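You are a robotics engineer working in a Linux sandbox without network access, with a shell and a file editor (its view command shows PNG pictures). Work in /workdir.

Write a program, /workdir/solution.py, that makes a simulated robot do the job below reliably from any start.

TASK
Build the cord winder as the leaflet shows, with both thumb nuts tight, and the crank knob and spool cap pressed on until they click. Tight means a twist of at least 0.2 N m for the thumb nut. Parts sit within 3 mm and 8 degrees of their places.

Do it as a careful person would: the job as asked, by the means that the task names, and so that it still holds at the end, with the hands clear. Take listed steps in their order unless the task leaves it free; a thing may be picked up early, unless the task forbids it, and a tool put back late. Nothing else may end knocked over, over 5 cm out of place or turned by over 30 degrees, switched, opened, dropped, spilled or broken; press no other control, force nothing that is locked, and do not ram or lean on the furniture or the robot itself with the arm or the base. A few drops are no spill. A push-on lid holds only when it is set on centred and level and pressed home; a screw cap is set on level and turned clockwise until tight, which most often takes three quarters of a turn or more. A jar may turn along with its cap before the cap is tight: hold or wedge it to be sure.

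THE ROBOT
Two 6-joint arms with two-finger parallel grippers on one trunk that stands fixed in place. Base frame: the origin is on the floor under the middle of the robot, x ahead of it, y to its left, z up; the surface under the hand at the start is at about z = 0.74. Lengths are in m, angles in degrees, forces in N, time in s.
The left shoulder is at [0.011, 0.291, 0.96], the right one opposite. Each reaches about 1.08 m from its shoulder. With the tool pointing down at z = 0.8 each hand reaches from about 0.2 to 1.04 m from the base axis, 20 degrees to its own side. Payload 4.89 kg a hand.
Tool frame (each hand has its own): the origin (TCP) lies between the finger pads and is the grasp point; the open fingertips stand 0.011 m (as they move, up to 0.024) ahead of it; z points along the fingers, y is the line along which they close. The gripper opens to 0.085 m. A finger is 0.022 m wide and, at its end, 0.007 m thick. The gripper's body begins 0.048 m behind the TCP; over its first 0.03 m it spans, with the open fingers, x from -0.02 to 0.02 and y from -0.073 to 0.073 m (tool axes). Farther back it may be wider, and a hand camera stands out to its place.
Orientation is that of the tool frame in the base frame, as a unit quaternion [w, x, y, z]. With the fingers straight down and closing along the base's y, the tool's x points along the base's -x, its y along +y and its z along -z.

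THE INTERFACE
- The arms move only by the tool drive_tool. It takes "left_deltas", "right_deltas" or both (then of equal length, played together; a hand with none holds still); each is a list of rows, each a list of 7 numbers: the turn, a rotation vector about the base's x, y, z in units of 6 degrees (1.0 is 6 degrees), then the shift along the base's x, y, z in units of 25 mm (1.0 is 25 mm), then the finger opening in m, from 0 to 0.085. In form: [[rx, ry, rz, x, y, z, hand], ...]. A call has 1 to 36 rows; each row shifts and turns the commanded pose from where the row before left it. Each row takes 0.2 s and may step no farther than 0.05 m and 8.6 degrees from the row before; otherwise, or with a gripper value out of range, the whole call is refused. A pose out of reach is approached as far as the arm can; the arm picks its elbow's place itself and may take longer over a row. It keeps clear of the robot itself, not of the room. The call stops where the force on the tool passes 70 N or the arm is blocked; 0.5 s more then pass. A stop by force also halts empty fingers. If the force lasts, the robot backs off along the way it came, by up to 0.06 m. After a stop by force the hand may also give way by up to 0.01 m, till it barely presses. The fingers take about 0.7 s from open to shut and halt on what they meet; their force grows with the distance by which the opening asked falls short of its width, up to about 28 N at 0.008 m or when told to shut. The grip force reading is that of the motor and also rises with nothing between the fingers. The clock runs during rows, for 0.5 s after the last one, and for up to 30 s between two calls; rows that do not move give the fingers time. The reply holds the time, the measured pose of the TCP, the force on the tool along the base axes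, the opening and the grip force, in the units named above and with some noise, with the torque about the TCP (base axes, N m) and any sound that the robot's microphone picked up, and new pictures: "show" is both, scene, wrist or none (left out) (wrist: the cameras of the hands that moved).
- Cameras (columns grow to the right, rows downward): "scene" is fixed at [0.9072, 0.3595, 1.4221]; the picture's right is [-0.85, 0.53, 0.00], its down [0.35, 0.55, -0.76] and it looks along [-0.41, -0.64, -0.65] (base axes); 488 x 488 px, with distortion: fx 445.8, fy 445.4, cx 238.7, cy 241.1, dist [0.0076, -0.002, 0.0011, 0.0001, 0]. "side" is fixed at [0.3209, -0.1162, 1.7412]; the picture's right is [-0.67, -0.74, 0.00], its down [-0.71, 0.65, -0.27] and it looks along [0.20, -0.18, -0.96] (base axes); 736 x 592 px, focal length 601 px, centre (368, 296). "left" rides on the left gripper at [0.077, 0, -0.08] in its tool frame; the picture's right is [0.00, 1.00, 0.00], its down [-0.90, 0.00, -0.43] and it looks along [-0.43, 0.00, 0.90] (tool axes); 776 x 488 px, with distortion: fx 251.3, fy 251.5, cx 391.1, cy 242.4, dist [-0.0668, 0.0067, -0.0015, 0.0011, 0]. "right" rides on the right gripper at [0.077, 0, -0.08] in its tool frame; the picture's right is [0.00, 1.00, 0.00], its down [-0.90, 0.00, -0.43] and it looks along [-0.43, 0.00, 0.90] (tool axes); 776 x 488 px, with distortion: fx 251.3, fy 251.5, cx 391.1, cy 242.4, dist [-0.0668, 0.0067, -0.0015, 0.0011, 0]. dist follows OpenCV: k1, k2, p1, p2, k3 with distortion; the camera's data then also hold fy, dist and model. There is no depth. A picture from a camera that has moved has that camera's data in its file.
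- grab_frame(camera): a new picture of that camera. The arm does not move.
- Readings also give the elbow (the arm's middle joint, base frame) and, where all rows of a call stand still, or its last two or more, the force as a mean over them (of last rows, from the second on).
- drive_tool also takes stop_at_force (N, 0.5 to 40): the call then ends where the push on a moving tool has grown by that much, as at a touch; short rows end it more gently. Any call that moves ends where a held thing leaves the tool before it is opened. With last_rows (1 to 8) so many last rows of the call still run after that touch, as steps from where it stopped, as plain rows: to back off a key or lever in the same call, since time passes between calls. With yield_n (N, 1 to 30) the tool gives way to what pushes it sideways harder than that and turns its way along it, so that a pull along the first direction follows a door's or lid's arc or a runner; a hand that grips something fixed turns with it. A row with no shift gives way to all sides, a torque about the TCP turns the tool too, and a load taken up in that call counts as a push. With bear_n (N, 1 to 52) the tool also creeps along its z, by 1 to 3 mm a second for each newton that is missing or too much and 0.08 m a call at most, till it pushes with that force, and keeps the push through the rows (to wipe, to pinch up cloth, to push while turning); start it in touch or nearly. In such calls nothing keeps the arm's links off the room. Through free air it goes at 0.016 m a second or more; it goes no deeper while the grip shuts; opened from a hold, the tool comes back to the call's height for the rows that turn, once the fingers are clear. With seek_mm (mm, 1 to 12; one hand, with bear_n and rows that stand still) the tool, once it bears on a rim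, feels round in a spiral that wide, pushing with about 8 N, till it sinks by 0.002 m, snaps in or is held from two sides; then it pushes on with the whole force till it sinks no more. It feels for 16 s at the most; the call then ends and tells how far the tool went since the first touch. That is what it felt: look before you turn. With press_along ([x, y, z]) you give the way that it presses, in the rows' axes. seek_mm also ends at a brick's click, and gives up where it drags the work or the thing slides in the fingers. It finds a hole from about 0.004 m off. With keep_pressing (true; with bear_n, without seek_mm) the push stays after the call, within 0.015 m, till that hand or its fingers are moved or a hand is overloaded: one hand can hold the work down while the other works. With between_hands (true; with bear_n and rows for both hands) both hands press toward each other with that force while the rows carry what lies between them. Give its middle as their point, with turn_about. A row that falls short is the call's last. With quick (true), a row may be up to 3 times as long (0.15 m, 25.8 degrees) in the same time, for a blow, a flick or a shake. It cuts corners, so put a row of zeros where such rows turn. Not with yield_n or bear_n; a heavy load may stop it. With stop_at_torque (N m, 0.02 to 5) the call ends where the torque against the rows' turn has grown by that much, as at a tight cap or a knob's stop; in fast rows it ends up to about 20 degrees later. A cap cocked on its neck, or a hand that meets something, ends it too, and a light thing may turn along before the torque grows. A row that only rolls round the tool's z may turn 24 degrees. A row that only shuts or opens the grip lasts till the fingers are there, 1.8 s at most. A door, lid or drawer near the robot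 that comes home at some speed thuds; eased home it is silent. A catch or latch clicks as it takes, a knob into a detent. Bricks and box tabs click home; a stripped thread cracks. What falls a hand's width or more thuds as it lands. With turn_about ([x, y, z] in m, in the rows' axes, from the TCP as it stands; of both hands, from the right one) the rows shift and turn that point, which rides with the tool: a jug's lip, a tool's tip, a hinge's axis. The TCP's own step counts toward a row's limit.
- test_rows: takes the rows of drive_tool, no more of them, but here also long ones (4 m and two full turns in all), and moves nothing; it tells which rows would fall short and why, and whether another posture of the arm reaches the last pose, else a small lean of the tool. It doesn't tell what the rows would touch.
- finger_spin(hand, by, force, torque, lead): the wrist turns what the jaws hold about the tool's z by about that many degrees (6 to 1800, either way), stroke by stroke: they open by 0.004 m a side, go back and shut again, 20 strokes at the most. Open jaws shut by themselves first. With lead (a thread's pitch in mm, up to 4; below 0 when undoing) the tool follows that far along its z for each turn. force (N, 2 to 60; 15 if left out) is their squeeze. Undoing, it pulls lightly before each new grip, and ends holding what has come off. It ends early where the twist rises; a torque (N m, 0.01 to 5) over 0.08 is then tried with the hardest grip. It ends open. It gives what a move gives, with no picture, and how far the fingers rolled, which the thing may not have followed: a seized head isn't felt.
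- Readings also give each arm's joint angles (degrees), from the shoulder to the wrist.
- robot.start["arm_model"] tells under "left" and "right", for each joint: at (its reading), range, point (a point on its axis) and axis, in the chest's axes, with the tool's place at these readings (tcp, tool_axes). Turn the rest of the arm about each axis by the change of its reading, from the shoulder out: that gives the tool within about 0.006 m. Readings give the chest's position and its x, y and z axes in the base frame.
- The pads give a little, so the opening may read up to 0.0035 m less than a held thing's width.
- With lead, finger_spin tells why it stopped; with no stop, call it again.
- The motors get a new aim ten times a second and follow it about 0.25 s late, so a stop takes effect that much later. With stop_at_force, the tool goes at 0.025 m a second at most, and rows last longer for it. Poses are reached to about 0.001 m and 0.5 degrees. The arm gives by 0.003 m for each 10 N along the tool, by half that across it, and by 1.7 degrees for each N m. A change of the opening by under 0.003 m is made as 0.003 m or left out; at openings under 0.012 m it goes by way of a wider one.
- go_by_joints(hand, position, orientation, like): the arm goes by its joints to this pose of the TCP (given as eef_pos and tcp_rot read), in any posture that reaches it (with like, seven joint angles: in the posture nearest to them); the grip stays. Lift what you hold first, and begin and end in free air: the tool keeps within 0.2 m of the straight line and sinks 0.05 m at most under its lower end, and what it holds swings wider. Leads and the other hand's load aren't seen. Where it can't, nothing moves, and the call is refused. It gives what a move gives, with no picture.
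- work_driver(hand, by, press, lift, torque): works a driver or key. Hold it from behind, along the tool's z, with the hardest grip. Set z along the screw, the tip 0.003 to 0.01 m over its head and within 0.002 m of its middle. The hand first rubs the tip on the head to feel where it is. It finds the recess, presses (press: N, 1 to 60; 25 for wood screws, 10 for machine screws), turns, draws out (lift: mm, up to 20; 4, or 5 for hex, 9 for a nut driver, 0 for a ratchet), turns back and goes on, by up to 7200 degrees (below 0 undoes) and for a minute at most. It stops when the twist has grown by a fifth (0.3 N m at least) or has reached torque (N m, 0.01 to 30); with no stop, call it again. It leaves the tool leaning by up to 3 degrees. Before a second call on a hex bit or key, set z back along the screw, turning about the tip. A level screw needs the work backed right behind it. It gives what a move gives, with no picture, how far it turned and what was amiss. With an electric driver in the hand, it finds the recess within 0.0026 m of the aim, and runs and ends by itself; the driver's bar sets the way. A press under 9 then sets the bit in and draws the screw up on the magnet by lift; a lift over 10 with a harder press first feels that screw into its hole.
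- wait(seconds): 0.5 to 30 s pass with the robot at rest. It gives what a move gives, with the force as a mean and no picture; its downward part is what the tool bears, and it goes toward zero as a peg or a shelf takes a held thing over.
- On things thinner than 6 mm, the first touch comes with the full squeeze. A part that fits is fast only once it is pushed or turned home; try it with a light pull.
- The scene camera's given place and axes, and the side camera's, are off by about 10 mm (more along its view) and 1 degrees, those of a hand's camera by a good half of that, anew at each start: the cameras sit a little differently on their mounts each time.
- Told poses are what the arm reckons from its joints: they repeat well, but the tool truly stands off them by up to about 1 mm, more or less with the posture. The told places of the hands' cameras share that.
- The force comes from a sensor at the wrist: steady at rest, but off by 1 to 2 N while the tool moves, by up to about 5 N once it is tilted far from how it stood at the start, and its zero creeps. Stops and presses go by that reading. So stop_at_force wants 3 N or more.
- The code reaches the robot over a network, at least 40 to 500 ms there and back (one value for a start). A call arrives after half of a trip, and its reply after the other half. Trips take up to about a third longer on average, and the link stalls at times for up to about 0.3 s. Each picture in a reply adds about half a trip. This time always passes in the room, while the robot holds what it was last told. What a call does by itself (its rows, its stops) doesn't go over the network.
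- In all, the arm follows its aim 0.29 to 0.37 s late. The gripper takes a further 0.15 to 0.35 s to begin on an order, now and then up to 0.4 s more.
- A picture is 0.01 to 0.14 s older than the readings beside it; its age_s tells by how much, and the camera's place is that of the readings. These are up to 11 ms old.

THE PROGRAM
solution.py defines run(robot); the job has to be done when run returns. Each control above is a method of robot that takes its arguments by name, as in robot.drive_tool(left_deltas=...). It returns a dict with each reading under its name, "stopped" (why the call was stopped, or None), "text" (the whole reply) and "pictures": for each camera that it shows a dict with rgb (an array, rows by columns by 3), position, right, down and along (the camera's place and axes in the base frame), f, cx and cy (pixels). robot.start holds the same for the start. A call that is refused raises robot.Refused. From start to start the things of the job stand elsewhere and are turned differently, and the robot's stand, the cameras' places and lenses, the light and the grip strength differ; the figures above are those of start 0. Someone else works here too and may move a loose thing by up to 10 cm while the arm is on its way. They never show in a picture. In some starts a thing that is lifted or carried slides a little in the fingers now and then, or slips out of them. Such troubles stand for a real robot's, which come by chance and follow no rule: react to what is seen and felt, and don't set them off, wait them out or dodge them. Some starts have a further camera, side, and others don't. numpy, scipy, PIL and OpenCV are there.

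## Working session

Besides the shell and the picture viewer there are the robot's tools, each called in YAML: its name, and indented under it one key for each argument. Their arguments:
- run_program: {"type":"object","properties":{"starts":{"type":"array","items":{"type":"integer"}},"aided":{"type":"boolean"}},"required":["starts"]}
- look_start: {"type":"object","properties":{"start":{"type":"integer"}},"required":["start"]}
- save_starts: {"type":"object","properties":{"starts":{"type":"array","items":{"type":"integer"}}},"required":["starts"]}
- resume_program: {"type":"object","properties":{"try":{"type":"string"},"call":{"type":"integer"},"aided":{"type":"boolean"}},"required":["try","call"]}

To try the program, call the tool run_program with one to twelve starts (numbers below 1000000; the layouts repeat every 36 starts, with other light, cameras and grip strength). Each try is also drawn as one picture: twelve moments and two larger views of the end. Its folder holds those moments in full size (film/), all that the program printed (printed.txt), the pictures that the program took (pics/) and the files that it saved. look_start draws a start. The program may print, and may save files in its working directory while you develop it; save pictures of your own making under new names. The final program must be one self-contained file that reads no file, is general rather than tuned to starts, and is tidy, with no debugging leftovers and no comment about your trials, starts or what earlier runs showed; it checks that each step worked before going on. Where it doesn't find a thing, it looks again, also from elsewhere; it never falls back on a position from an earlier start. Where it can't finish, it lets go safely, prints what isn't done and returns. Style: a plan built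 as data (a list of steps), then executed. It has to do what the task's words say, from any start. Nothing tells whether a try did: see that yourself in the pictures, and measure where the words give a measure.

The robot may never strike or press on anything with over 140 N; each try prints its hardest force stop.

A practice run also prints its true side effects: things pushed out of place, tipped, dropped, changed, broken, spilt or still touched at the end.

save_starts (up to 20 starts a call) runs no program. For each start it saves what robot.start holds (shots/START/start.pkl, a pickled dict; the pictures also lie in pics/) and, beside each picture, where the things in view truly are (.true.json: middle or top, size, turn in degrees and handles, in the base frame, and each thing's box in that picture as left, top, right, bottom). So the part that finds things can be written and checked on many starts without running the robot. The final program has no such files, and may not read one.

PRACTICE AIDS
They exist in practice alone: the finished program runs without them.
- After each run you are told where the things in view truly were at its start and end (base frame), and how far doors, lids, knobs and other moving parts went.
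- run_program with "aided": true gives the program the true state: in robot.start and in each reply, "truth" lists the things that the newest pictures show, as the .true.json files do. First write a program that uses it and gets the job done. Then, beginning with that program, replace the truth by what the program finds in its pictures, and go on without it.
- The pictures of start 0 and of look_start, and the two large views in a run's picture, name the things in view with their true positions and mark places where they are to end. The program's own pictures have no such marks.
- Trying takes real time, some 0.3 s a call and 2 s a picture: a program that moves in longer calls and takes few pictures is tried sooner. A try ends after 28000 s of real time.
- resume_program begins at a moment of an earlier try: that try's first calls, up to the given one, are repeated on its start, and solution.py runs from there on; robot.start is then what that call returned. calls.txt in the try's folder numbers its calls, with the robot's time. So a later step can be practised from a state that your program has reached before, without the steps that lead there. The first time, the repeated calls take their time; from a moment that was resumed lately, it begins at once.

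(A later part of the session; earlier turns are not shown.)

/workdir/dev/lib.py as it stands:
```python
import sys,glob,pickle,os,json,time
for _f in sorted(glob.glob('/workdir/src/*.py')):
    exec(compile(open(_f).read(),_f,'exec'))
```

View /tmp/a.png

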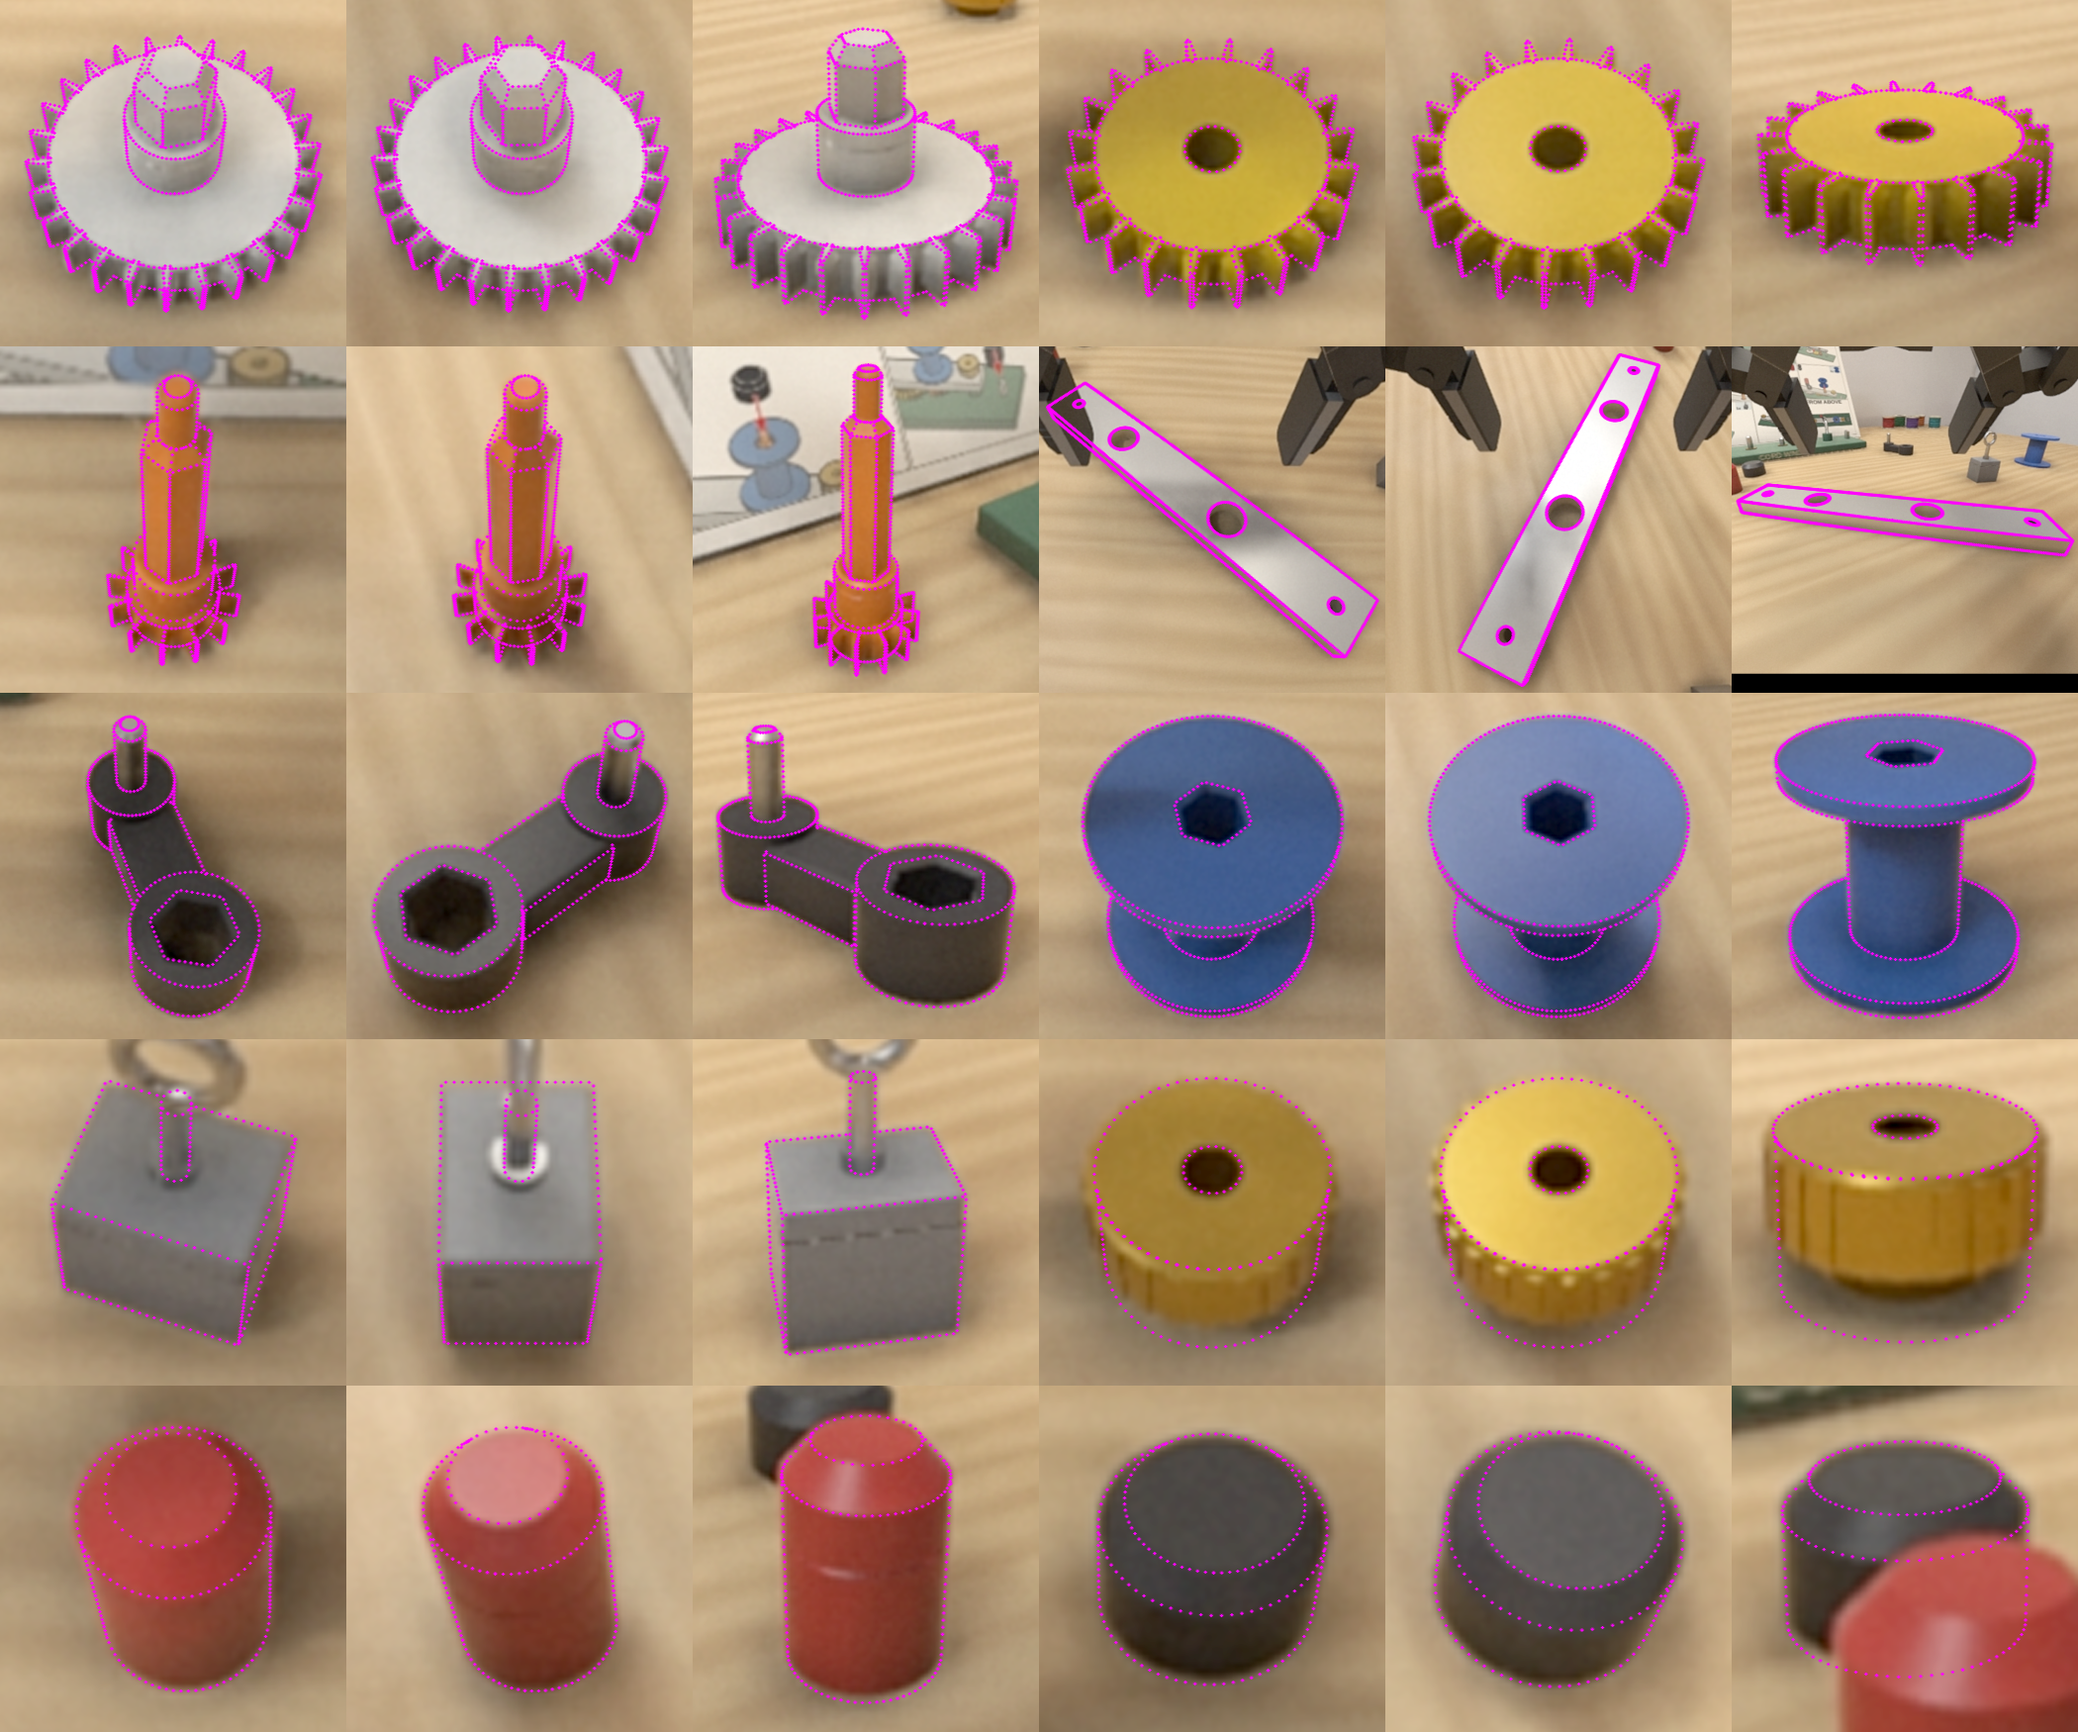

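```bash
cd /workdir
cat > dev/survey.py <<'E'
import numpy as np, cv2, pickle, time
from scipy.spatial.transform import Rotation as Rot
def R_of(q): return Rot.from_quat([q[1],q[2],q[3],q[0]]).as_matrix()
def down(yaw=0,pitch=0):
    return Rot.from_euler('z',yaw,degrees=True).as_matrix()@Rot.from_euler('y',-pitch,degrees=True).as_matrix()@np.diag([-1.,1,-1])
def run(robot):
    S={'r':robot.start}; log=[('start',robot.start)]
    C={h:(np.array(robot.start[h+'_eef_pos']),R_of(robot.start[h+'_tcp_rot'])) for h in ('left','right')}
    def move(h,p,R,w=0.085,step=0.045,tail=1,**k):
        p0,R0=C[h]
        d=np.array(p)-p0; rv=Rot.from_matrix(R@R0.T).as_rotvec(degrees=True)
        n=int(max(1,np.ceil(np.linalg.norm(d)/step),np.ceil(np.linalg.norm(rv)/8.5)))
        rows=[list(rv/n/6)+list(d/n/0.025)+[w]]*n+[[0]*6+[w]]*tail
        S['r']=r=robot.drive_tool(**{h+'_deltas':rows},**k); C[h]=(np.array(p),R)
        print(np.round((np.array(r[h+'_eef_pos'])-p)*1000,1),r['stopped'] or '',end=' ')
        if r['pictures']: log.append((S.get('tag'),r))
        return r
    S['tag']='survey'
    for x,y,yaw,pitch in [(0.52,0.06,-35,0),(0.78,0.08,0,8),(0.74,0.22,45,0)]:
        move('left',(x,y,1.05),down(yaw,pitch),show='wrist')
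    move('left',(0.45,0.45,1.05),down())
    for x,y,yaw,pitch in [(0.52,-0.58,0,0),(0.72,-0.68,-45,0),(0.86,-0.52,0,8),(0.84,-0.22,0,8),(0.70,-0.12,60,0),(0.52,-0.24,0,0),(0.69,-0.36,0,0)]:
        move('right',(x,y,1.05),down(yaw,pitch),show='wrist')
    S['tag']='base'
    b=[t for _,r in log for t in r['truth'] if t['name']=='winder base'][-1]['centre']
    c=np.array(b[:2])-[.06,-.42]; c=c*min(1,0.86/np.hypot(*c))+[.06,-.42]
    for yaw in (-75,0,75):
        move('right',(c[0],c[1],0.87),down(yaw),show='wrist')
    for _,r in log:
        for k in ('scene','side'): r['pictures'].pop(k,None)
    pickle.dump(log,open('log.pkl','wb'))
E
cp dev/survey.py solution.py; df -h /workdir | tail -1
```

```text
/dev/vda        252G  1.8G   80G   3% /
```

run_program:
  starts: [1,2,6,9,14,21,24,25,26,28,32,33]
  aided: true

```text
start 1: the program ran to its end; ended at 34 s after 14 calls; force stops 0; side effects: none; picture: runs/005_start1/film.png
truly, at the start (base frame, m): winder base middle [0.808, -0.241, 0.764], turned 93.0 degrees; large gear middle [0.987, 0.057, 0.758], turned -38.0 degrees; idler gear middle [0.702, -0.074, 0.745], turned 84.0 degrees; spindle gear middle [0.63, -0.165, 0.778], turned 109.0 degrees; gear bridge middle [0.605, -0.229, 0.745], turned -4.0 degrees; crank middle [0.653, -0.543, 0.755], turned -11.0 degrees; empty spool middle [0.906, -0.312, 0.76], turned 154.0 degrees; cord guide middle [0.723, -0.463, 0.766], turned -154.0 degrees; thumb nut middle [0.785, -0.013, 0.747], turned -48.0 degrees; thumb nut middle [0.66, 0.122, 0.747], turned 104.0 degrees; crank knob middle [0.806, -0.593, 0.754], turned -104.0 degrees; spool cap middle [0.672, -0.32, 0.747], turned -12.0 degrees; blue lock plunger middle [0.725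, 0.295, 0.756], turned -108.0 degrees; green lock plunger middle [0.705, 0.365, 0.756], turned -84.0 degrees; yellow lock plunger middle [0.805, 0.29, 0.756], turned -75.0 degrees
truly, at the end (base frame, m): winder base middle [0.808, -0.241, 0.764], turned 93.0 degrees; large gear middle [0.987, 0.057, 0.758], turned -38.0 degrees; idler gear middle [0.702, -0.074, 0.745], turned 84.0 degrees; spindle gear middle [0.63, -0.165, 0.778], turned 109.0 degrees; gear bridge middle [0.605, -0.229, 0.745], turned -4.0 degrees; crank middle [0.653, -0.543, 0.755], turned -11.0 degrees; empty spool middle [0.906, -0.312, 0.76], turned 154.0 degrees; cord guide middle [0.723, -0.463, 0.766], turned -154.0 degrees; thumb nut middle [0.785, -0.013, 0.747], turned -48.0 degrees; thumb nut middle [0.66, 0.122, 0.747], turned 104.0 degrees; crank knob middle [0.806, -0.593, 0.754], turned -104.0 degrees; spool cap middle [0.672, -0.32, 0.747], turned -12.0 degrees; leaflet middle [1.061, -0.255, 0.873], turned -89.0 degrees; nest plate middle [0.678, 0.555, 0.747], turned -92.0 degrees; green lock plunger middle [0.705, 0.365, 0.756], turned -84.0 degrees; blue lock plunger middle [0.725, 0.295, 0.756], turned -108.0 degrees
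[-0.1  0.1 -0.1]  [-0.5  0.4  0.2]  [-1.1 -0.2  0. ]  [-0.9  0.2  0. ]  [-0.3 -0.3  0.4]  [-0.6 -0.2  0. ]  [-0.2  0.3 -0.1]  [-0.6  0.8 -0.3]  [-0.8  0.7  0.1]  [-0.8  0.1 -0.2]  [-0.6  0.3 -0.2]  [-0.9  0.3 -0.3]  [-0.8  0.5 -0.3]  [-0.6  0.5 -0.1]

start 2: the program ran to its end; ended at 34 s after 14 calls; force stops 0; side effects: none; picture: runs/005_start2/film.png
truly, at the start (base frame, m): winder base middle [0.889, -0.08, 0.764], turned -101.0 degrees; large gear middle [0.742, -0.184, 0.758], turned 141.0 degrees; idler gear middle [0.97, 0.125, 0.745], turned -49.0 degrees; spindle gear middle [0.783, 0.139, 0.778], turned -164.0 degrees; gear bridge middle [0.607, -0.332, 0.745], turned -140.0 degrees; crank middle [0.806, -0.398, 0.755], turned 2.0 degrees; empty spool middle [0.938, -0.307, 0.76], turned 90.0 degrees; cord guide middle [0.834, -0.343, 0.766], turned -37.0 degrees; thumb nut middle [1.034, 0.027, 0.747], turned -166.0 degrees; thumb nut middle [0.73, -0.067, 0.747], turned -164.0 degrees; crank knob middle [0.855, -0.493, 0.754], turned 68.0 degrees; spool cap middle [0.683, -0.5, 0.747], turned -96.0 degrees; blue lock plunger middle [0.775, 0.295, 0.756], turned -108.0 degrees; green lock plunger middle [0.755, 0.365, 0.756], turned -84.0 degrees; yellow lock plunger middle [0.855, 0.29, 0.756], turned -75.0 degrees
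truly, at the end (base frame, m): winder base middle [0.889, -0.08, 0.764], turned -101.0 degrees; large gear middle [0.742, -0.184, 0.758], turned 141.0 degrees; idler gear middle [0.97, 0.125, 0.745], turned -49.0 degrees; spindle gear middle [0.783, 0.139, 0.778], turned -164.0 degrees; gear bridge middle [0.607, -0.332, 0.745], turned -140.0 degrees; crank middle [0.806, -0.398, 0.755], turned 2.0 degrees; empty spool middle [0.938, -0.307, 0.76], turned 90.0 degrees; cord guide middle [0.834, -0.343, 0.766], turned -37.0 degrees; thumb nut middle [1.034, 0.027, 0.747], turned -166.0 degrees; thumb nut middle [0.73, -0.067, 0.747], turned -164.0 degrees; crank knob middle [0.855, -0.493, 0.754], turned 68.0 degrees; spool cap middle [0.683, -0.5, 0.747], turned -96.0 degrees; leaflet middle [1.102, -0.293, 0.873], turned -94.0 degrees; plunger carton middle [1.145, 0.075, 0.782], turned -93.0 degrees; yellow lock plunger middle [0.855, 0.29, 0.756], turned -75.0 degrees; blue lock plunger middle [0.775, 0.295, 0.756], turned -108.0 degrees
[-0.4  0.2 -0.1]  [ 0.1  0.3 -0.4]  [-0.6 -0.5 -0.1]  [ 0.  -0.1  0. ]  [0.  0.  0.1]  [-0.4 -0.4 -0.4]  [-0.3  0.3  0.5]  [-1.   0.7  0.1]  [-0.8  0.3 -0.3]  [-0.5  0.4  0.2]  [-0.6 -0.1 -0.2]  [-1.5  1.  -0.5]  [-1.2  0.4 -0.2]  [-1.1  0.5  0. ]

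start 6: the program ran to its end; ended at 36 s after 14 calls; force stops 0; side effects: none; picture: runs/005_start6/film.png
truly, at the start (base frame, m): winder base middle [0.81, -0.176, 0.764], turned -77.0 degrees; large gear middle [0.728, 0.053, 0.758], turned 106.0 degrees; idler gear middle [0.615, -0.221, 0.745], turned -110.0 degrees; spindle gear middle [0.975, 0.037, 0.778], turned -126.0 degrees; gear bridge middle [0.683, -0.145, 0.745], turned -92.0 degrees; crank middle [0.831, -0.553, 0.755], turned -123.0 degrees; empty spool middle [0.57, -0.412, 0.76], turned 135.0 degrees; cord guide middle [0.619, -0.316, 0.766], turned -83.0 degrees; thumb nut middle [0.526, -0.066, 0.747], turned 38.0 degrees; thumb nut middle [0.808, 0.035, 0.747], turned -88.0 degrees; crank knob middle [0.82, -0.381, 0.754], turned 54.0 degrees; spool cap middle [0.715, -0.398, 0.747], turned -176.0 degrees; blue lock plunger middle [0.725, 0.345, 0.756], turned -108.0 degrees; yellow lock plunger middle [0.805, 0.34, 0.756], turned -75.0 degrees; green lock plunger middle [0.705, 0.415, 0.756], turned -84.0 degrees
truly, at the end (base frame, m): winder base middle [0.81, -0.176, 0.764], turned -77.0 degrees; large gear middle [0.728, 0.053, 0.758], turned 106.0 degrees; idler gear middle [0.615, -0.221, 0.745], turned -110.0 degrees; spindle gear middle [0.975, 0.037, 0.778], turned -126.0 degrees; gear bridge middle [0.683, -0.145, 0.745], turned -92.0 degrees; crank middle [0.831, -0.553, 0.755], turned -123.0 degrees; empty spool middle [0.57, -0.412, 0.76], turned 135.0 degrees; cord guide middle [0.619, -0.316, 0.766], turned -83.0 degrees; thumb nut middle [0.526, -0.066, 0.747], turned 38.0 degrees; thumb nut middle [0.808, 0.035, 0.747], turned -88.0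 degrees; crank knob middle [0.82, -0.381, 0.754], turned 54.0 degrees; spool cap middle [0.715, -0.398, 0.747], turned -176.0 degrees; leaflet middle [1.025, -0.217, 0.873], turned -89.0 degrees; green lock plunger middle [0.705, 0.415, 0.756], turned -84.0 degrees; nest plate middle [0.678, 0.605, 0.747], turned -92.0 degrees; blue lock plunger middle [0.725, 0.345, 0.756], turned -108.0 degrees
[-0.2  0.2  0.4]  [0.3 0.4 0.2]  [-0.4 -1.1  0.4]  [-0.4 -0.7 -0.1]  [-0.3  0.1  0.5]  [ 0.3 -0.6 -0.3]  [ 0.  -0.1  0. ]  [-0.7  0.6  0.1]  [-0.1  0.   0.1]  [-0.4 -0.1  0.2]  [-0.3  0.  -0.5]  [-0.2  0.   0.3]  [-0.1 -0.4  0.4]  [-0.6 -0.2  0. ]

start 9: the program ran to its end; ended at 36 s after 14 calls; force stops 0; side effects: none; picture: runs/005_start9/film.png
truly, at the start (base frame, m): winder base middle [0.625, -0.355, 0.764], turned -101.0 degrees; large gear middle [0.427, -0.176, 0.758], turned -120.0 degrees; idler gear middle [0.656, -0.16, 0.745], turned 0.0 degrees; spindle gear middle [0.749, -0.182, 0.778], turned 179.0 degrees; gear bridge middle [0.496, -0.447, 0.745], turned 91.0 degrees; crank middle [0.684, -0.664, 0.755], turned 151.0 degrees; empty spool middle [0.458, -0.7, 0.76], turned 176.0 degrees; cord guide middle [0.749, -0.603, 0.766], turned 23.0 degrees; thumb nut middle [0.797, -0.114, 0.747], turned -114.0 degrees; thumb nut middle [0.589, -0.146, 0.747], turned -147.0 degrees; crank knob middle [0.517, -0.308, 0.754], turned 154.0 degrees; spool cap middle [0.639, -0.555, 0.747], turned 59.0 degrees; blue lock plunger middle [0.575, 0.195, 0.756], turned -108.0 degrees
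truly, at the end (base frame, m): winder base middle [0.625, -0.355, 0.764], turned -101.0 degrees; large gear middle [0.427, -0.176, 0.758], turned -120.0 degrees; idler gear middle [0.656, -0.16, 0.745], turned 0.0 degrees; spindle gear middle [0.749, -0.182, 0.778], turned 179.0 degrees; gear bridge middle [0.496, -0.447, 0.745], turned 91.0 degrees; crank middle [0.684, -0.664, 0.755], turned 151.0 degrees; empty spool middle [0.458, -0.7, 0.76], turned 176.0 degrees; cord guide middle [0.749, -0.603, 0.766], turned 23.0 degrees; thumb nut middle [0.797, -0.114, 0.747], turned -114.0 degrees; thumb nut middle [0.589, -0.146, 0.747], turned -147.0 degrees; crank knob middle [0.517, -0.308, 0.754], turned 154.0 degrees; spool cap middle [0.639, -0.555, 0.747], turned 59.0 degrees; leaflet middle [0.903, -0.427, 0.873], turned -90.0 degrees; nest plate middle [0.528, 0.455, 0.747], turned -92.0 degrees; green lock plunger middle [0.555, 0.265, 0.756], turned -84.0 degrees; white lock plunger middle [0.635, 0.265, 0.756], turned -80.0 degrees
[-0.3  0.4 -0.1]  [-0.5  0.2 -0.3]  [-0.3 -0.7 -0.1]  [-1.1 -0.2  0.7]  [0.2 0.3 0.3]  [ 0.3  0.2 -0.3]  [ 0.1  0.6 -0.2]  [-0.5  0.4  0.3]  [-1.   0.4  0.1]  [-0.6  0.4  0. ]  [-1.   0.7 -0.3]  [-0.4  0.8  0.5]  [-0.2  0.9  0.7]  [0.  1.  0.2]

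start 14: the program ran to its end; ended at 35 s after 14 calls; force stops 0; side effects: none; picture: runs/005_start14/film.png
truly, at the start (base frame, m): winder base middle [0.685, -0.313, 0.764], turned 177.0 degrees; large gear middle [0.618, -0.126, 0.758], turned 76.0 degrees; idler gear middle [0.641, -0.043, 0.745], turned -144.0 degrees; spindle gear middle [0.832, 0.085, 0.778], turned -176.0 degrees; gear bridge middle [0.665, -0.503, 0.745], turned 9.0 degrees; crank middle [0.608, -0.579, 0.755], turned 9.0 degrees; empty spool middle [0.822, -0.425, 0.76], turned 104.0 degrees; cord guide middle [0.667, -0.721, 0.766], turned -6.0 degrees; thumb nut middle [0.701, -0.189, 0.747], turned 43.0 degrees; thumb nut middle [0.773, 0.118, 0.747], turned 173.0 degrees; crank knob middle [0.784, -0.658, 0.754], turned -55.0 degrees; spool cap middle [0.6, -0.404, 0.747], turned -48.0 degrees; blue lock plunger middle [0.675, 0.245, 0.756], turned -108.0 degrees; yellow lock plunger middle [0.755, 0.24, 0.756], turned -75.0 degrees; green lock plunger middle [0.655, 0.315, 0.756], turned -84.0 degrees; white lock plunger middle [0.735, 0.315, 0.756], turned -80.0 degrees
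truly, at the end (base frame, m): winder base middle [0.685, -0.313, 0.764], turned 177.0 degrees; large gear middle [0.618, -0.126, 0.758], turned 76.0 degrees; idler gear middle [0.641, -0.043, 0.745], turned -144.0 degrees; spindle gear middle [0.832, 0.085, 0.778], turned -176.0 degrees; gear bridge middle [0.665, -0.503, 0.745], turned 9.0 degrees; crank middle [0.608, -0.579, 0.755], turned 9.0 degrees; empty spool middle [0.822, -0.425, 0.76], turned 104.0 degrees; cord guide middle [0.667, -0.721, 0.766], turned -6.0 degrees; thumb nut middle [0.701, -0.189, 0.747], turned 43.0 degrees; thumb nut middle [0.773, 0.118, 0.747], turned 173.0 degrees; crank knob middle [0.784, -0.658, 0.754], turned -55.0 degrees; spool cap middle [0.6, -0.404, 0.747], turned -48.0 degrees; leaflet middle [0.99, -0.392, 0.873], turned -86.0 degrees; nest plate middle [0.628, 0.505, 0.747], turned -92.0 degrees; green lock plunger middle [0.655, 0.315, 0.756], turned -84.0 degrees; blue lock plunger middle [0.675, 0.245, 0.756], turned -108.0 degrees
[ 0.  -0.1  0.4]  [-0.6  0.5  0. ]  [-0.8 -0.1  0.2]  [-0.2  0.4 -0.6]  [-0.2 -0.2 -0.2]  [-0.2 -0.2 -0.1]  [-0.2  0.4 -0.1]  [-0.4  0.3 -0.3]  [-0.9  0.  -0.3]  [-0.8  0.6  0.1]  [-0.3  0.1 -0.3]  [-0.8  0.1  0.1]  [-0.8  0.   0.2]  [-0.8 -0.1  0.2]

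start 21: the program ran to its end; ended at 35 s after 14 calls; force stops 0; side effects: none; picture: runs/005_start21/film.png
truly, at the start (base frame, m): winder base middle [0.79, -0.22, 0.764], turned -90.0 degrees; large gear middle [0.732, 0.007, 0.758], turned 85.0 degrees; idler gear middle [0.883, -0.182, 0.745], turned 20.0 degrees; spindle gear middle [0.972, 0.056, 0.778], turned -161.0 degrees; gear bridge middle [0.617, -0.137, 0.745], turned -33.0 degrees; crank middle [0.861, -0.493, 0.755], turned 151.0 degrees; empty spool middle [0.557, -0.281, 0.76], turned -158.0 degrees; cord guide middle [0.702, -0.561, 0.766], turned -66.0 degrees; thumb nut middle [0.823, 0.14, 0.747], turned -39.0 degrees; thumb nut middle [0.886, -0.289, 0.747], turned 158.0 degrees; crank knob middle [0.984, -0.453, 0.754], turned -140.0 degrees; spool cap middle [0.875, -0.395, 0.747], turned -113.0 degrees; blue lock plunger middle [0.725, 0.345, 0.756], turned -108.0 degrees; yellow lock plunger middle [0.805, 0.34, 0.756], turned -75.0 degrees
truly, at the end (base frame, m): winder base middle [0.79, -0.22, 0.764], turned -90.0 degrees; large gear middle [0.732, 0.007, 0.758], turned 85.0 degrees; idler gear middle [0.883, -0.182, 0.745], turned 20.0 degrees; spindle gear middle [0.972, 0.056, 0.778], turned -161.0 degrees; gear bridge middle [0.617, -0.137, 0.745], turned -33.0 degrees; crank middle [0.861, -0.493, 0.755], turned 151.0 degrees; empty spool middle [0.557, -0.281, 0.76], turned -158.0 degrees; cord guide middle [0.702, -0.561, 0.766], turned -66.0 degrees; thumb nut middle [0.823, 0.14, 0.747], turned -39.0 degrees; thumb nut middle [0.886, -0.289, 0.747], turned 158.0 degrees; crank knob middle [0.984, -0.453, 0.754], turned -140.0 degrees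; spool cap middle [0.875, -0.395, 0.747], turned -113.0 degrees; leaflet middle [1.042, -0.201, 0.873], turned -88.0 degrees; green lock plunger middle [0.705, 0.415, 0.756], turned -84.0 degrees; nest plate middle [0.678, 0.605, 0.747], turned -92.0 degrees; blue lock plunger middle [0.725, 0.345, 0.756], turned -108.0 degrees
[ 0.  -0.1 -0.1]  [-0.1  0.6 -0.6]  [-0.9 -0.1 -0.1]  [-0.4 -0.1  0.1]  [ 0.   0.2 -0.5]  [ 0.1  0.2 -0.9]  [-0.3  0.5 -0.3]  [-0.5  0.9  0. ]  [-1.   0.2 -0.1]  [-0.7  0.8 -0.2]  [-0.4  0.3 -0.2]  [-1.1  1.3 -0.2]  [-0.9  1.1  0.1]  [-0.9  1.2  0.3]

start 24: the program ran to its end; ended at 36 s after 14 calls; force stops 0; side effects: none; picture: runs/005_start24/film.png
truly, at the start (base frame, m): winder base middle [0.831, -0.219, 0.764], turned 90.0 degrees; large gear middle [0.858, 0.12, 0.758], turned 121.0 degrees; idler gear middle [0.941, -0.306, 0.745], turned -102.0 degrees; spindle gear middle [0.927, -0.397, 0.778], turned 21.0 degrees; gear bridge middle [0.702, -0.467, 0.745], turned -49.0 degrees; crank middle [0.869, -0.554, 0.755], turned -91.0 degrees; empty spool middle [0.717, -0.236, 0.76], turned -89.0 degrees; cord guide middle [0.865, -0.642, 0.766], turned 123.0 degrees; thumb nut middle [0.829, -0.038, 0.747], turned 121.0 degrees; thumb nut middle [0.946, 0.136, 0.747], turned -2.0 degrees; crank knob middle [0.97, -0.531, 0.754], turned 129.0 degrees; spool cap middle [0.965, -0.464, 0.747], turned 173.0 degrees; blue lock plunger middle [0.775, 0.295, 0.756], turned -108.0 degrees; green lock plunger middle [0.755, 0.365, 0.756], turned -84.0 degrees
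truly, at the end (base frame, m): winder base middle [0.831, -0.219, 0.764], turned 90.0 degrees; large gear middle [0.858, 0.12, 0.758], turned 121.0 degrees; idler gear middle [0.941, -0.306, 0.745], turned -102.0 degrees; spindle gear middle [0.927, -0.397, 0.778], turned 21.0 degrees; gear bridge middle [0.702, -0.467, 0.745], turned -49.0 degrees; crank middle [0.869, -0.554, 0.755], turned -91.0 degrees; empty spool middle [0.717, -0.236, 0.76], turned -89.0 degrees; cord guide middle [0.865, -0.642, 0.766], turned 123.0 degrees; thumb nut middle [0.829, -0.038, 0.747], turned 121.0 degrees; thumb nut middle [0.946, 0.136, 0.747], turned -2.0 degrees; crank knob middle [0.97, -0.531, 0.754], turned 129.0 degrees; spool cap middle [0.965, -0.464, 0.747], turned 173.0 degrees; leaflet middle [1.109, -0.265, 0.873], turned -90.0 degrees; nest plate middle [0.728, 0.555, 0.747], turned -92.0 degrees; green lock plunger middle [0.755, 0.365, 0.756], turned -84.0 degrees; plunger carton middle [1.145, 0.075, 0.782], turned -93.0 degrees
[ 0.7 -0.1  0.4]  [0.5 0.2 0.1]  [-0.5 -0.8  0.5]  [-0.4  0.4 -0.3]  [-0.3 -0.5 -0.3]  [ 0.4 -0.2 -0.5]  [ 0.3  0.  -0.2]  [-0.5  0.2 -0.1]  [-0.6  0.2 -0.4]  [-0.6  0.5 -0.4]  [-0.4 -0.2 -0.6]  [-0.1  0.2  0. ]  [ 0.   0.1 -0.3]  [ 0.2  0.1 -0.3]

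start 25: the program ran to its end; ended at 34 s after 14 calls; force stops 0; side effects: none; picture: runs/005_start25/film.png
truly, at the start (base frame, m): winder base middle [0.857, -0.245, 0.764], turned -92.0 degrees; large gear middle [1.021, -0.025, 0.758], turned 166.0 degrees; idler gear middle [0.9, 0.058, 0.745], turned 149.0 degrees; spindle gear middle [0.808, -0.049, 0.778], turned -131.0 degrees; gear bridge middle [0.73, -0.147, 0.745], turned -97.0 degrees; crank middle [0.647, -0.439, 0.755], turned 12.0 degrees; empty spool middle [0.686, -0.309, 0.76], turned 119.0 degrees; cord guide middle [0.806, -0.599, 0.766], turned -34.0 degrees; thumb nut middle [0.975, 0.158, 0.747], turned -23.0 degrees; thumb nut middle [0.861, -0.035, 0.747], turned -4.0 degrees; crank knob middle [0.75, -0.299, 0.754], turned -118.0 degrees; spool cap middle [0.94, -0.263, 0.747], turned 53.0 degrees; blue lock plunger middle [0.775, 0.345, 0.756], turned -108.0 degrees; green lock plunger middle [0.755, 0.415, 0.756], turned -84.0 degrees; yellow lock plunger middle [0.855, 0.34, 0.756], turned -75.0 degrees; white lock plunger middle [0.835, 0.415, 0.756], turned -80.0 degrees
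truly, at the end (base frame, m): winder base middle [0.857, -0.245, 0.764], turned -92.0 degrees; large gear middle [1.021, -0.025, 0.758], turned 166.0 degrees; idler gear middle [0.9, 0.058, 0.745], turned 149.0 degrees; spindle gear middle [0.808, -0.049, 0.778], turned -131.0 degrees; gear bridge middle [0.73, -0.147, 0.745], turned -97.0 degrees; crank middle [0.647, -0.439, 0.755], turned 12.0 degrees; empty spool middle [0.686, -0.309, 0.76], turned 119.0 degrees; cord guide middle [0.806, -0.599, 0.766], turned -34.0 degrees; thumb nut middle [0.975, 0.158, 0.747], turned -23.0 degrees; thumb nut middle [0.861, -0.035, 0.747], turned -4.0 degrees; crank knob middle [0.75, -0.299, 0.754], turned -118.0 degrees; spool cap middle [0.94, -0.263, 0.747], turned 53.0 degrees; leaflet middle [1.069, -0.287, 0.873], turned -90.0 degrees; green lock plunger middle [0.755, 0.415, 0.756], turned -84.0 degrees; nest plate middle [0.728, 0.605, 0.747], turned -92.0 degrees
[-0.3  0.3 -0.2]  [-0.1  0.4 -0.2]  [-0.1 -0.1 -0.2]  [-0.5 -0.2 -0.6]  [-0.7 -0.1  0.4]  [-0.5  0.3 -0.4]  [-0.4  0.4  0.7]  [-1.   0.2  0.3]  [-0.9  0.2  0.2]  [-1.   0.1  0.5]  [-0.7  0.4 -0.6]  [-0.8  0.6  0.2]  [-0.4  0.4  0.7]  [-0.4  0.3  0.2]

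start 26: the program ran to its end; ended at 35 s after 14 calls; force stops 0; side effects: none; picture: runs/005_start26/film.png
truly, at the start (base frame, m): winder base middle [0.462, -0.284, 0.764], turned -103.0 degrees; large gear middle [0.475, -0.03, 0.758], turned 50.0 degrees; idler gear middle [0.757, -0.156, 0.745], turned -1.0 degrees; spindle gear middle [0.638, -0.305, 0.778], turned 31.0 degrees; gear bridge middle [0.58, -0.258, 0.745], turned -89.0 degrees; crank middle [0.721, -0.461, 0.755], turned 85.0 degrees; empty spool middle [0.714, -0.372, 0.76], turned 117.0 degrees; cord guide middle [0.635, -0.505, 0.766], turned 27.0 degrees; thumb nut middle [0.689, -0.176, 0.747], turned 103.0 degrees; thumb nut middle [0.807, -0.264, 0.747], turned 131.0 degrees; crank knob middle [0.658, -0.227, 0.754], turned -101.0 degrees; spool cap middle [0.847, -0.555, 0.747], turned -152.0 degrees
truly, at the end (base frame, m): winder base middle [0.462, -0.284, 0.764], turned -103.0 degrees; large gear middle [0.475, -0.03, 0.758], turned 50.0 degrees; idler gear middle [0.757, -0.156, 0.745], turned -1.0 degrees; spindle gear middle [0.638, -0.305, 0.778], turned 31.0 degrees; gear bridge middle [0.58, -0.258, 0.745], turned -89.0 degrees; crank middle [0.721, -0.461, 0.755], turned 85.0 degrees; empty spool middle [0.714, -0.372, 0.76], turned 117.0 degrees; cord guide middle [0.635, -0.505, 0.766], turned 27.0 degrees; thumb nut middle [0.689, -0.176, 0.747], turned 103.0 degrees; thumb nut middle [0.807, -0.264, 0.747], turned 131.0 degrees; crank knob middle [0.658, -0.227, 0.754], turned -101.0 degrees; spool cap middle [0.847, -0.555, 0.747], turned -152.0 degrees; green lock plunger middle [0.605, 0.415, 0.756], turned -84.0 degrees; blue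 lock plunger middle [0.625, 0.345, 0.756], turned -108.0 degrees; nest plate middle [0.578, 0.605, 0.747], turned -92.0 degrees; white lock plunger middle [0.685, 0.415, 0.756], turned -80.0 degrees
[ 0.   0.2 -0.4]  [-0.2 -0.1  0. ]  [-0.9 -0.4  0.1]  [-0.6  0.  -0.2]  [ 0.1  0.  -0.5]  [ 0.1  0.  -0.9]  [-0.5  0.7 -0.2]  [-0.9  0.9 -0.3]  [-0.3  0.6 -0.6]  [-0.6  0.1  0. ]  [-0.9 -0.2 -0.5]  [ 0.1  0.1 -0.1]  [ 0.2  0.2 -0.1]  [ 0.2  0.3 -0.1]

start 28: the program ran to its end; ended at 38 s after 14 calls; force stops 0; side effects: none; picture: runs/005_start28/film.png
truly, at the start (base frame, m): winder base middle [0.707, -0.253, 0.764], turned 11.0 degrees; large gear middle [0.905, -0.075, 0.758], turned 103.0 degrees; idler gear middle [0.916, 0.016, 0.745], turned -138.0 degrees; spindle gear middle [0.722, -0.121, 0.778], turned -57.0 degrees; gear bridge middle [0.697, -0.4, 0.745], turned 0.0 degrees; crank middle [0.804, -0.494, 0.755], turned 24.0 degrees; empty spool middle [0.907, -0.213, 0.76], turned -172.0 degrees; cord guide middle [0.571, -0.536, 0.766], turned -21.0 degrees; thumb nut middle [1.008, -0.016, 0.747], turned 118.0 degrees; thumb nut middle [0.803, 0.119, 0.747], turned -45.0 degrees; crank knob middle [0.531, -0.418, 0.754], turned 90.0 degrees; spool cap middle [0.853, -0.61, 0.747], turned 130.0 degrees; blue lock plunger middle [0.725, 0.295, 0.756], turned -108.0 degrees; yellow lock plunger middle [0.805, 0.29, 0.756], turned -75.0 degrees; green lock plunger middle [0.705, 0.365, 0.756], turned -84.0 degrees; white lock plunger middle [0.785, 0.365, 0.756], turned -80.0 degrees
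truly, at the end (base frame, m): winder base middle [0.707, -0.253, 0.764], turned 11.0 degrees; large gear middle [0.905, -0.075, 0.758], turned 103.0 degrees; idler gear middle [0.916, 0.016, 0.745], turned -138.0 degrees; spindle gear middle [0.722, -0.121, 0.778], turned -57.0 degrees; gear bridge middle [0.697, -0.4, 0.745], turned 0.0 degrees; crank middle [0.804, -0.494, 0.755], turned 24.0 degrees; empty spool middle [0.907, -0.213, 0.76], turned -172.0 degrees; cord guide middle [0.571, -0.536, 0.766], turned -21.0 degrees; thumb nut middle [1.008, -0.016, 0.747], turned 118.0 degrees; thumb nut middle [0.803, 0.119, 0.747], turned -45.0 degrees; crank knob middle [0.531, -0.418, 0.754], turned 90.0 degrees; spool cap middle [0.853, -0.61, 0.747], turned 130.0 degrees; leaflet middle [1.065, -0.269, 0.873], turned -89.0 degrees; nest plate middle [0.678, 0.555, 0.747], turned -92.0 degrees; green lock plunger middle [0.705, 0.365, 0.756], turned -84.0 degrees; blue lock plunger middle [0.725, 0.295, 0.756], turned -108.0 degrees
[ 0.4 -0.1  0.2]  [ 0.1  0.  -0.1]  [-0.5 -1.1 -0.2]  [-0.4 -0.3 -0.1]  [ 0.1 -0.1 -0.5]  [ 0.4  0.2 -0.4]  [-0.2  0.1  0. ]  [-0.9  0.2 -0.1]  [-1.   0.3 -0.2]  [-0.3  0.  -0.2]  [-0.6  0.2  0. ]  [-0.5  0.8  0.2]  [-0.6  0.6 -0.1]  [-0.3  0.6  0.2]

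start 32: the program ran to its end; ended at 32 s after 14 calls; force stops 0; side effects: none; picture: runs/005_start32/film.png
truly, at the start (base frame, m): winder base middle [0.831, -0.349, 0.764], turned -90.0 degrees; large gear middle [0.73, -0.284, 0.758], turned 41.0 degrees; idler gear middle [0.717, -0.024, 0.745], turned 179.0 degrees; spindle gear middle [0.709, 0.081, 0.778], turned -23.0 degrees; gear bridge middle [0.638, -0.063, 0.745], turned 95.0 degrees; crank middle [0.672, -0.691, 0.755], turned 3.0 degrees; empty spool middle [1.0, -0.628, 0.76], turned 161.0 degrees; cord guide middle [0.741, -0.477, 0.766], turned 61.0 degrees; thumb nut middle [0.929, 0.05, 0.747], turned 97.0 degrees; thumb nut middle [0.911, -0.179, 0.747], turned -64.0 degrees; crank knob middle [0.549, -0.382, 0.754], turned -149.0 degrees; spool cap middle [0.768, -0.63, 0.747], turned 39.0 degrees; blue lock plunger middle [0.725, 0.245, 0.756], turned -108.0 degrees; yellow lock plunger middle [0.805, 0.24, 0.756], turned -75.0 degrees; green lock plunger middle [0.705, 0.315, 0.756], turned -84.0 degrees; white lock plunger middle [0.785, 0.315, 0.756], turned -80.0 degrees
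truly, at the end (base frame, m): winder base middle [0.831, -0.349, 0.764], turned -90.0 degrees; large gear middle [0.73, -0.284, 0.758], turned 41.0 degrees; idler gear middle [0.717, -0.024, 0.745], turned 179.0 degrees; spindle gear middle [0.709, 0.081, 0.778], turned -23.0 degrees; gear bridge middle [0.638, -0.063, 0.745], turned 95.0 degrees; crank middle [0.672, -0.691, 0.755], turned 3.0 degrees; empty spool middle [1.0, -0.628, 0.76], turned 161.0 degrees; cord guide middle [0.741, -0.477, 0.766], turned 61.0 degrees; thumb nut middle [0.929, 0.05, 0.747], turned 97.0 degrees; thumb nut middle [0.911, -0.179, 0.747], turned -64.0 degrees; crank knob middle [0.549, -0.382, 0.754], turned -149.0 degrees; spool cap middle [0.768, -0.63, 0.747], turned 39.0 degrees; leaflet middle [1.058, -0.299, 0.873], turned -90.0 degrees; nest plate middle [0.678, 0.505, 0.747], turned -92.0 degrees; green lock plunger middle [0.705, 0.315, 0.756], turned -84.0 degrees
[-0.4  0.7  0.1]  [ 0.4  0.2 -0.2]  [-0.5 -0.7 -0.2]  [-0.7  0.  -0.1]  [0.1 0.6 0.2]  [-0.1  0.5 -0.3]  [ 0.1  0.4 -0.5]  [-0.6  1.  -0.2]  [-0.6  1.1  0. ]  [-1.1  0.7  0. ]  [-0.1  0.5 -0.7]  [-0.3  0.4 -0.5]  [-0.2  0.6 -0.2]  [-0.2  0.9 -0.2]

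start 33: the program ran to its end; ended at 35 s after 14 calls; force stops 0; side effects: none; picture: runs/005_start33/film.png
truly, at the start (base frame, m): winder base middle [0.539, -0.156, 0.764], turned 0.0 degrees; large gear middle [0.683, 0.033, 0.758], turned 18.0 degrees; idler gear middle [0.589, 0.054, 0.745], turned -166.0 degrees; spindle gear middle [0.482, 0.015, 0.778], turned -126.0 degrees; gear bridge middle [0.629, -0.325, 0.745], turned 158.0 degrees; crank middle [0.71, -0.493, 0.755], turned 29.0 degrees; empty spool middle [0.814, -0.546, 0.76], turned -14.0 degrees; cord guide middle [0.74, -0.13, 0.766], turned 120.0 degrees; thumb nut middle [0.852, 0.097, 0.747], turned 143.0 degrees; thumb nut middle [0.767, -0.299, 0.747], turned 102.0 degrees; crank knob middle [0.761, -0.415, 0.754], turned -154.0 degrees; spool cap middle [0.702, -0.434, 0.747], turned -149.0 degrees; blue lock plunger middle [0.625, 0.345, 0.756], turned -108.0 degrees; yellow lock plunger middle [0.705, 0.34, 0.756], turned -75.0 degrees
truly, at the end (base frame, m): winder base middle [0.539, -0.156, 0.764], turned 0.0 degrees; large gear middle [0.683, 0.033, 0.758], turned 18.0 degrees; idler gear middle [0.589, 0.054, 0.745], turned -166.0 degrees; spindle gear middle [0.482, 0.015, 0.778], turned -126.0 degrees; gear bridge middle [0.629, -0.325, 0.745], turned 158.0 degrees; crank middle [0.71, -0.493, 0.755], turned 29.0 degrees; empty spool middle [0.814, -0.546, 0.76], turned -14.0 degrees; cord guide middle [0.74, -0.13, 0.766], turned 120.0 degrees; thumb nut middle [0.852, 0.097, 0.747], turned 143.0 degrees; thumb nut middle [0.767, -0.299, 0.747], turned 102.0 degrees; crank knob middle [0.761, -0.415, 0.754], turned -154.0 degrees;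 spool cap middle [0.702, -0.434, 0.747], turned -149.0 degrees; green lock plunger middle [0.605, 0.415, 0.756], turned -84.0 degrees; blue lock plunger middle [0.625, 0.345, 0.756], turned -108.0 degrees; nest plate middle [0.578, 0.605, 0.747], turned -92.0 degrees; white lock plunger middle [0.685, 0.415, 0.756], turned -80.0 degrees
[ 0.1 -0.5 -0.2]  [-0.1 -0.4 -0.3]  [-0.5 -0.6  0. ]  [-0.5 -0.8 -0.4]  [-0.4 -0.5  0. ]  [-0.6  0.3  0.1]  [-0.6  0.   0.5]  [-1.   0.  -0.2]  [-1.3  0.4  0.1]  [-1.6  0.   0. ]  [-1.2 -0.3 -0.4]  [-1.2  0.5  0. ]  [-1.2  0.5  0.2]  [-1.3  0.6  0.2]
```

```bash
cd /workdir; ls runs; du -sh runs
```

```text
003_start0
004_start0
005_start1
005_start14
005_start2
005_start21
005_start24
005_start25
005_start26
005_start28
005_start32
005_start33
005_start6
005_start9
446M	runs
```

```bash
cd /workdir
python3 - <<'E'
import pickle,numpy as np,cv2
ims=[]
for s,ks in ((1,(2,6,7)),(2,(2,6,7)),(6,(2,7,10)),(25,(2,6,7)),(32,(2,6,12))):
    log=pickle.load(open(f'runs/005_start{s}/log.pkl','rb'))
    ims.append(np.hstack([list(log[k][1]['pictures'].values())[0]['rgb'][399::-1,::-1,::-1][:,30:-30] for k in ks]))
cv2.imwrite('/tmp/a.png',np.vstack(ims)[:, :][np.concatenate([np.arange(i*400,i*400+330) for i in range(5)])])
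E
```

```text
(no output)
```

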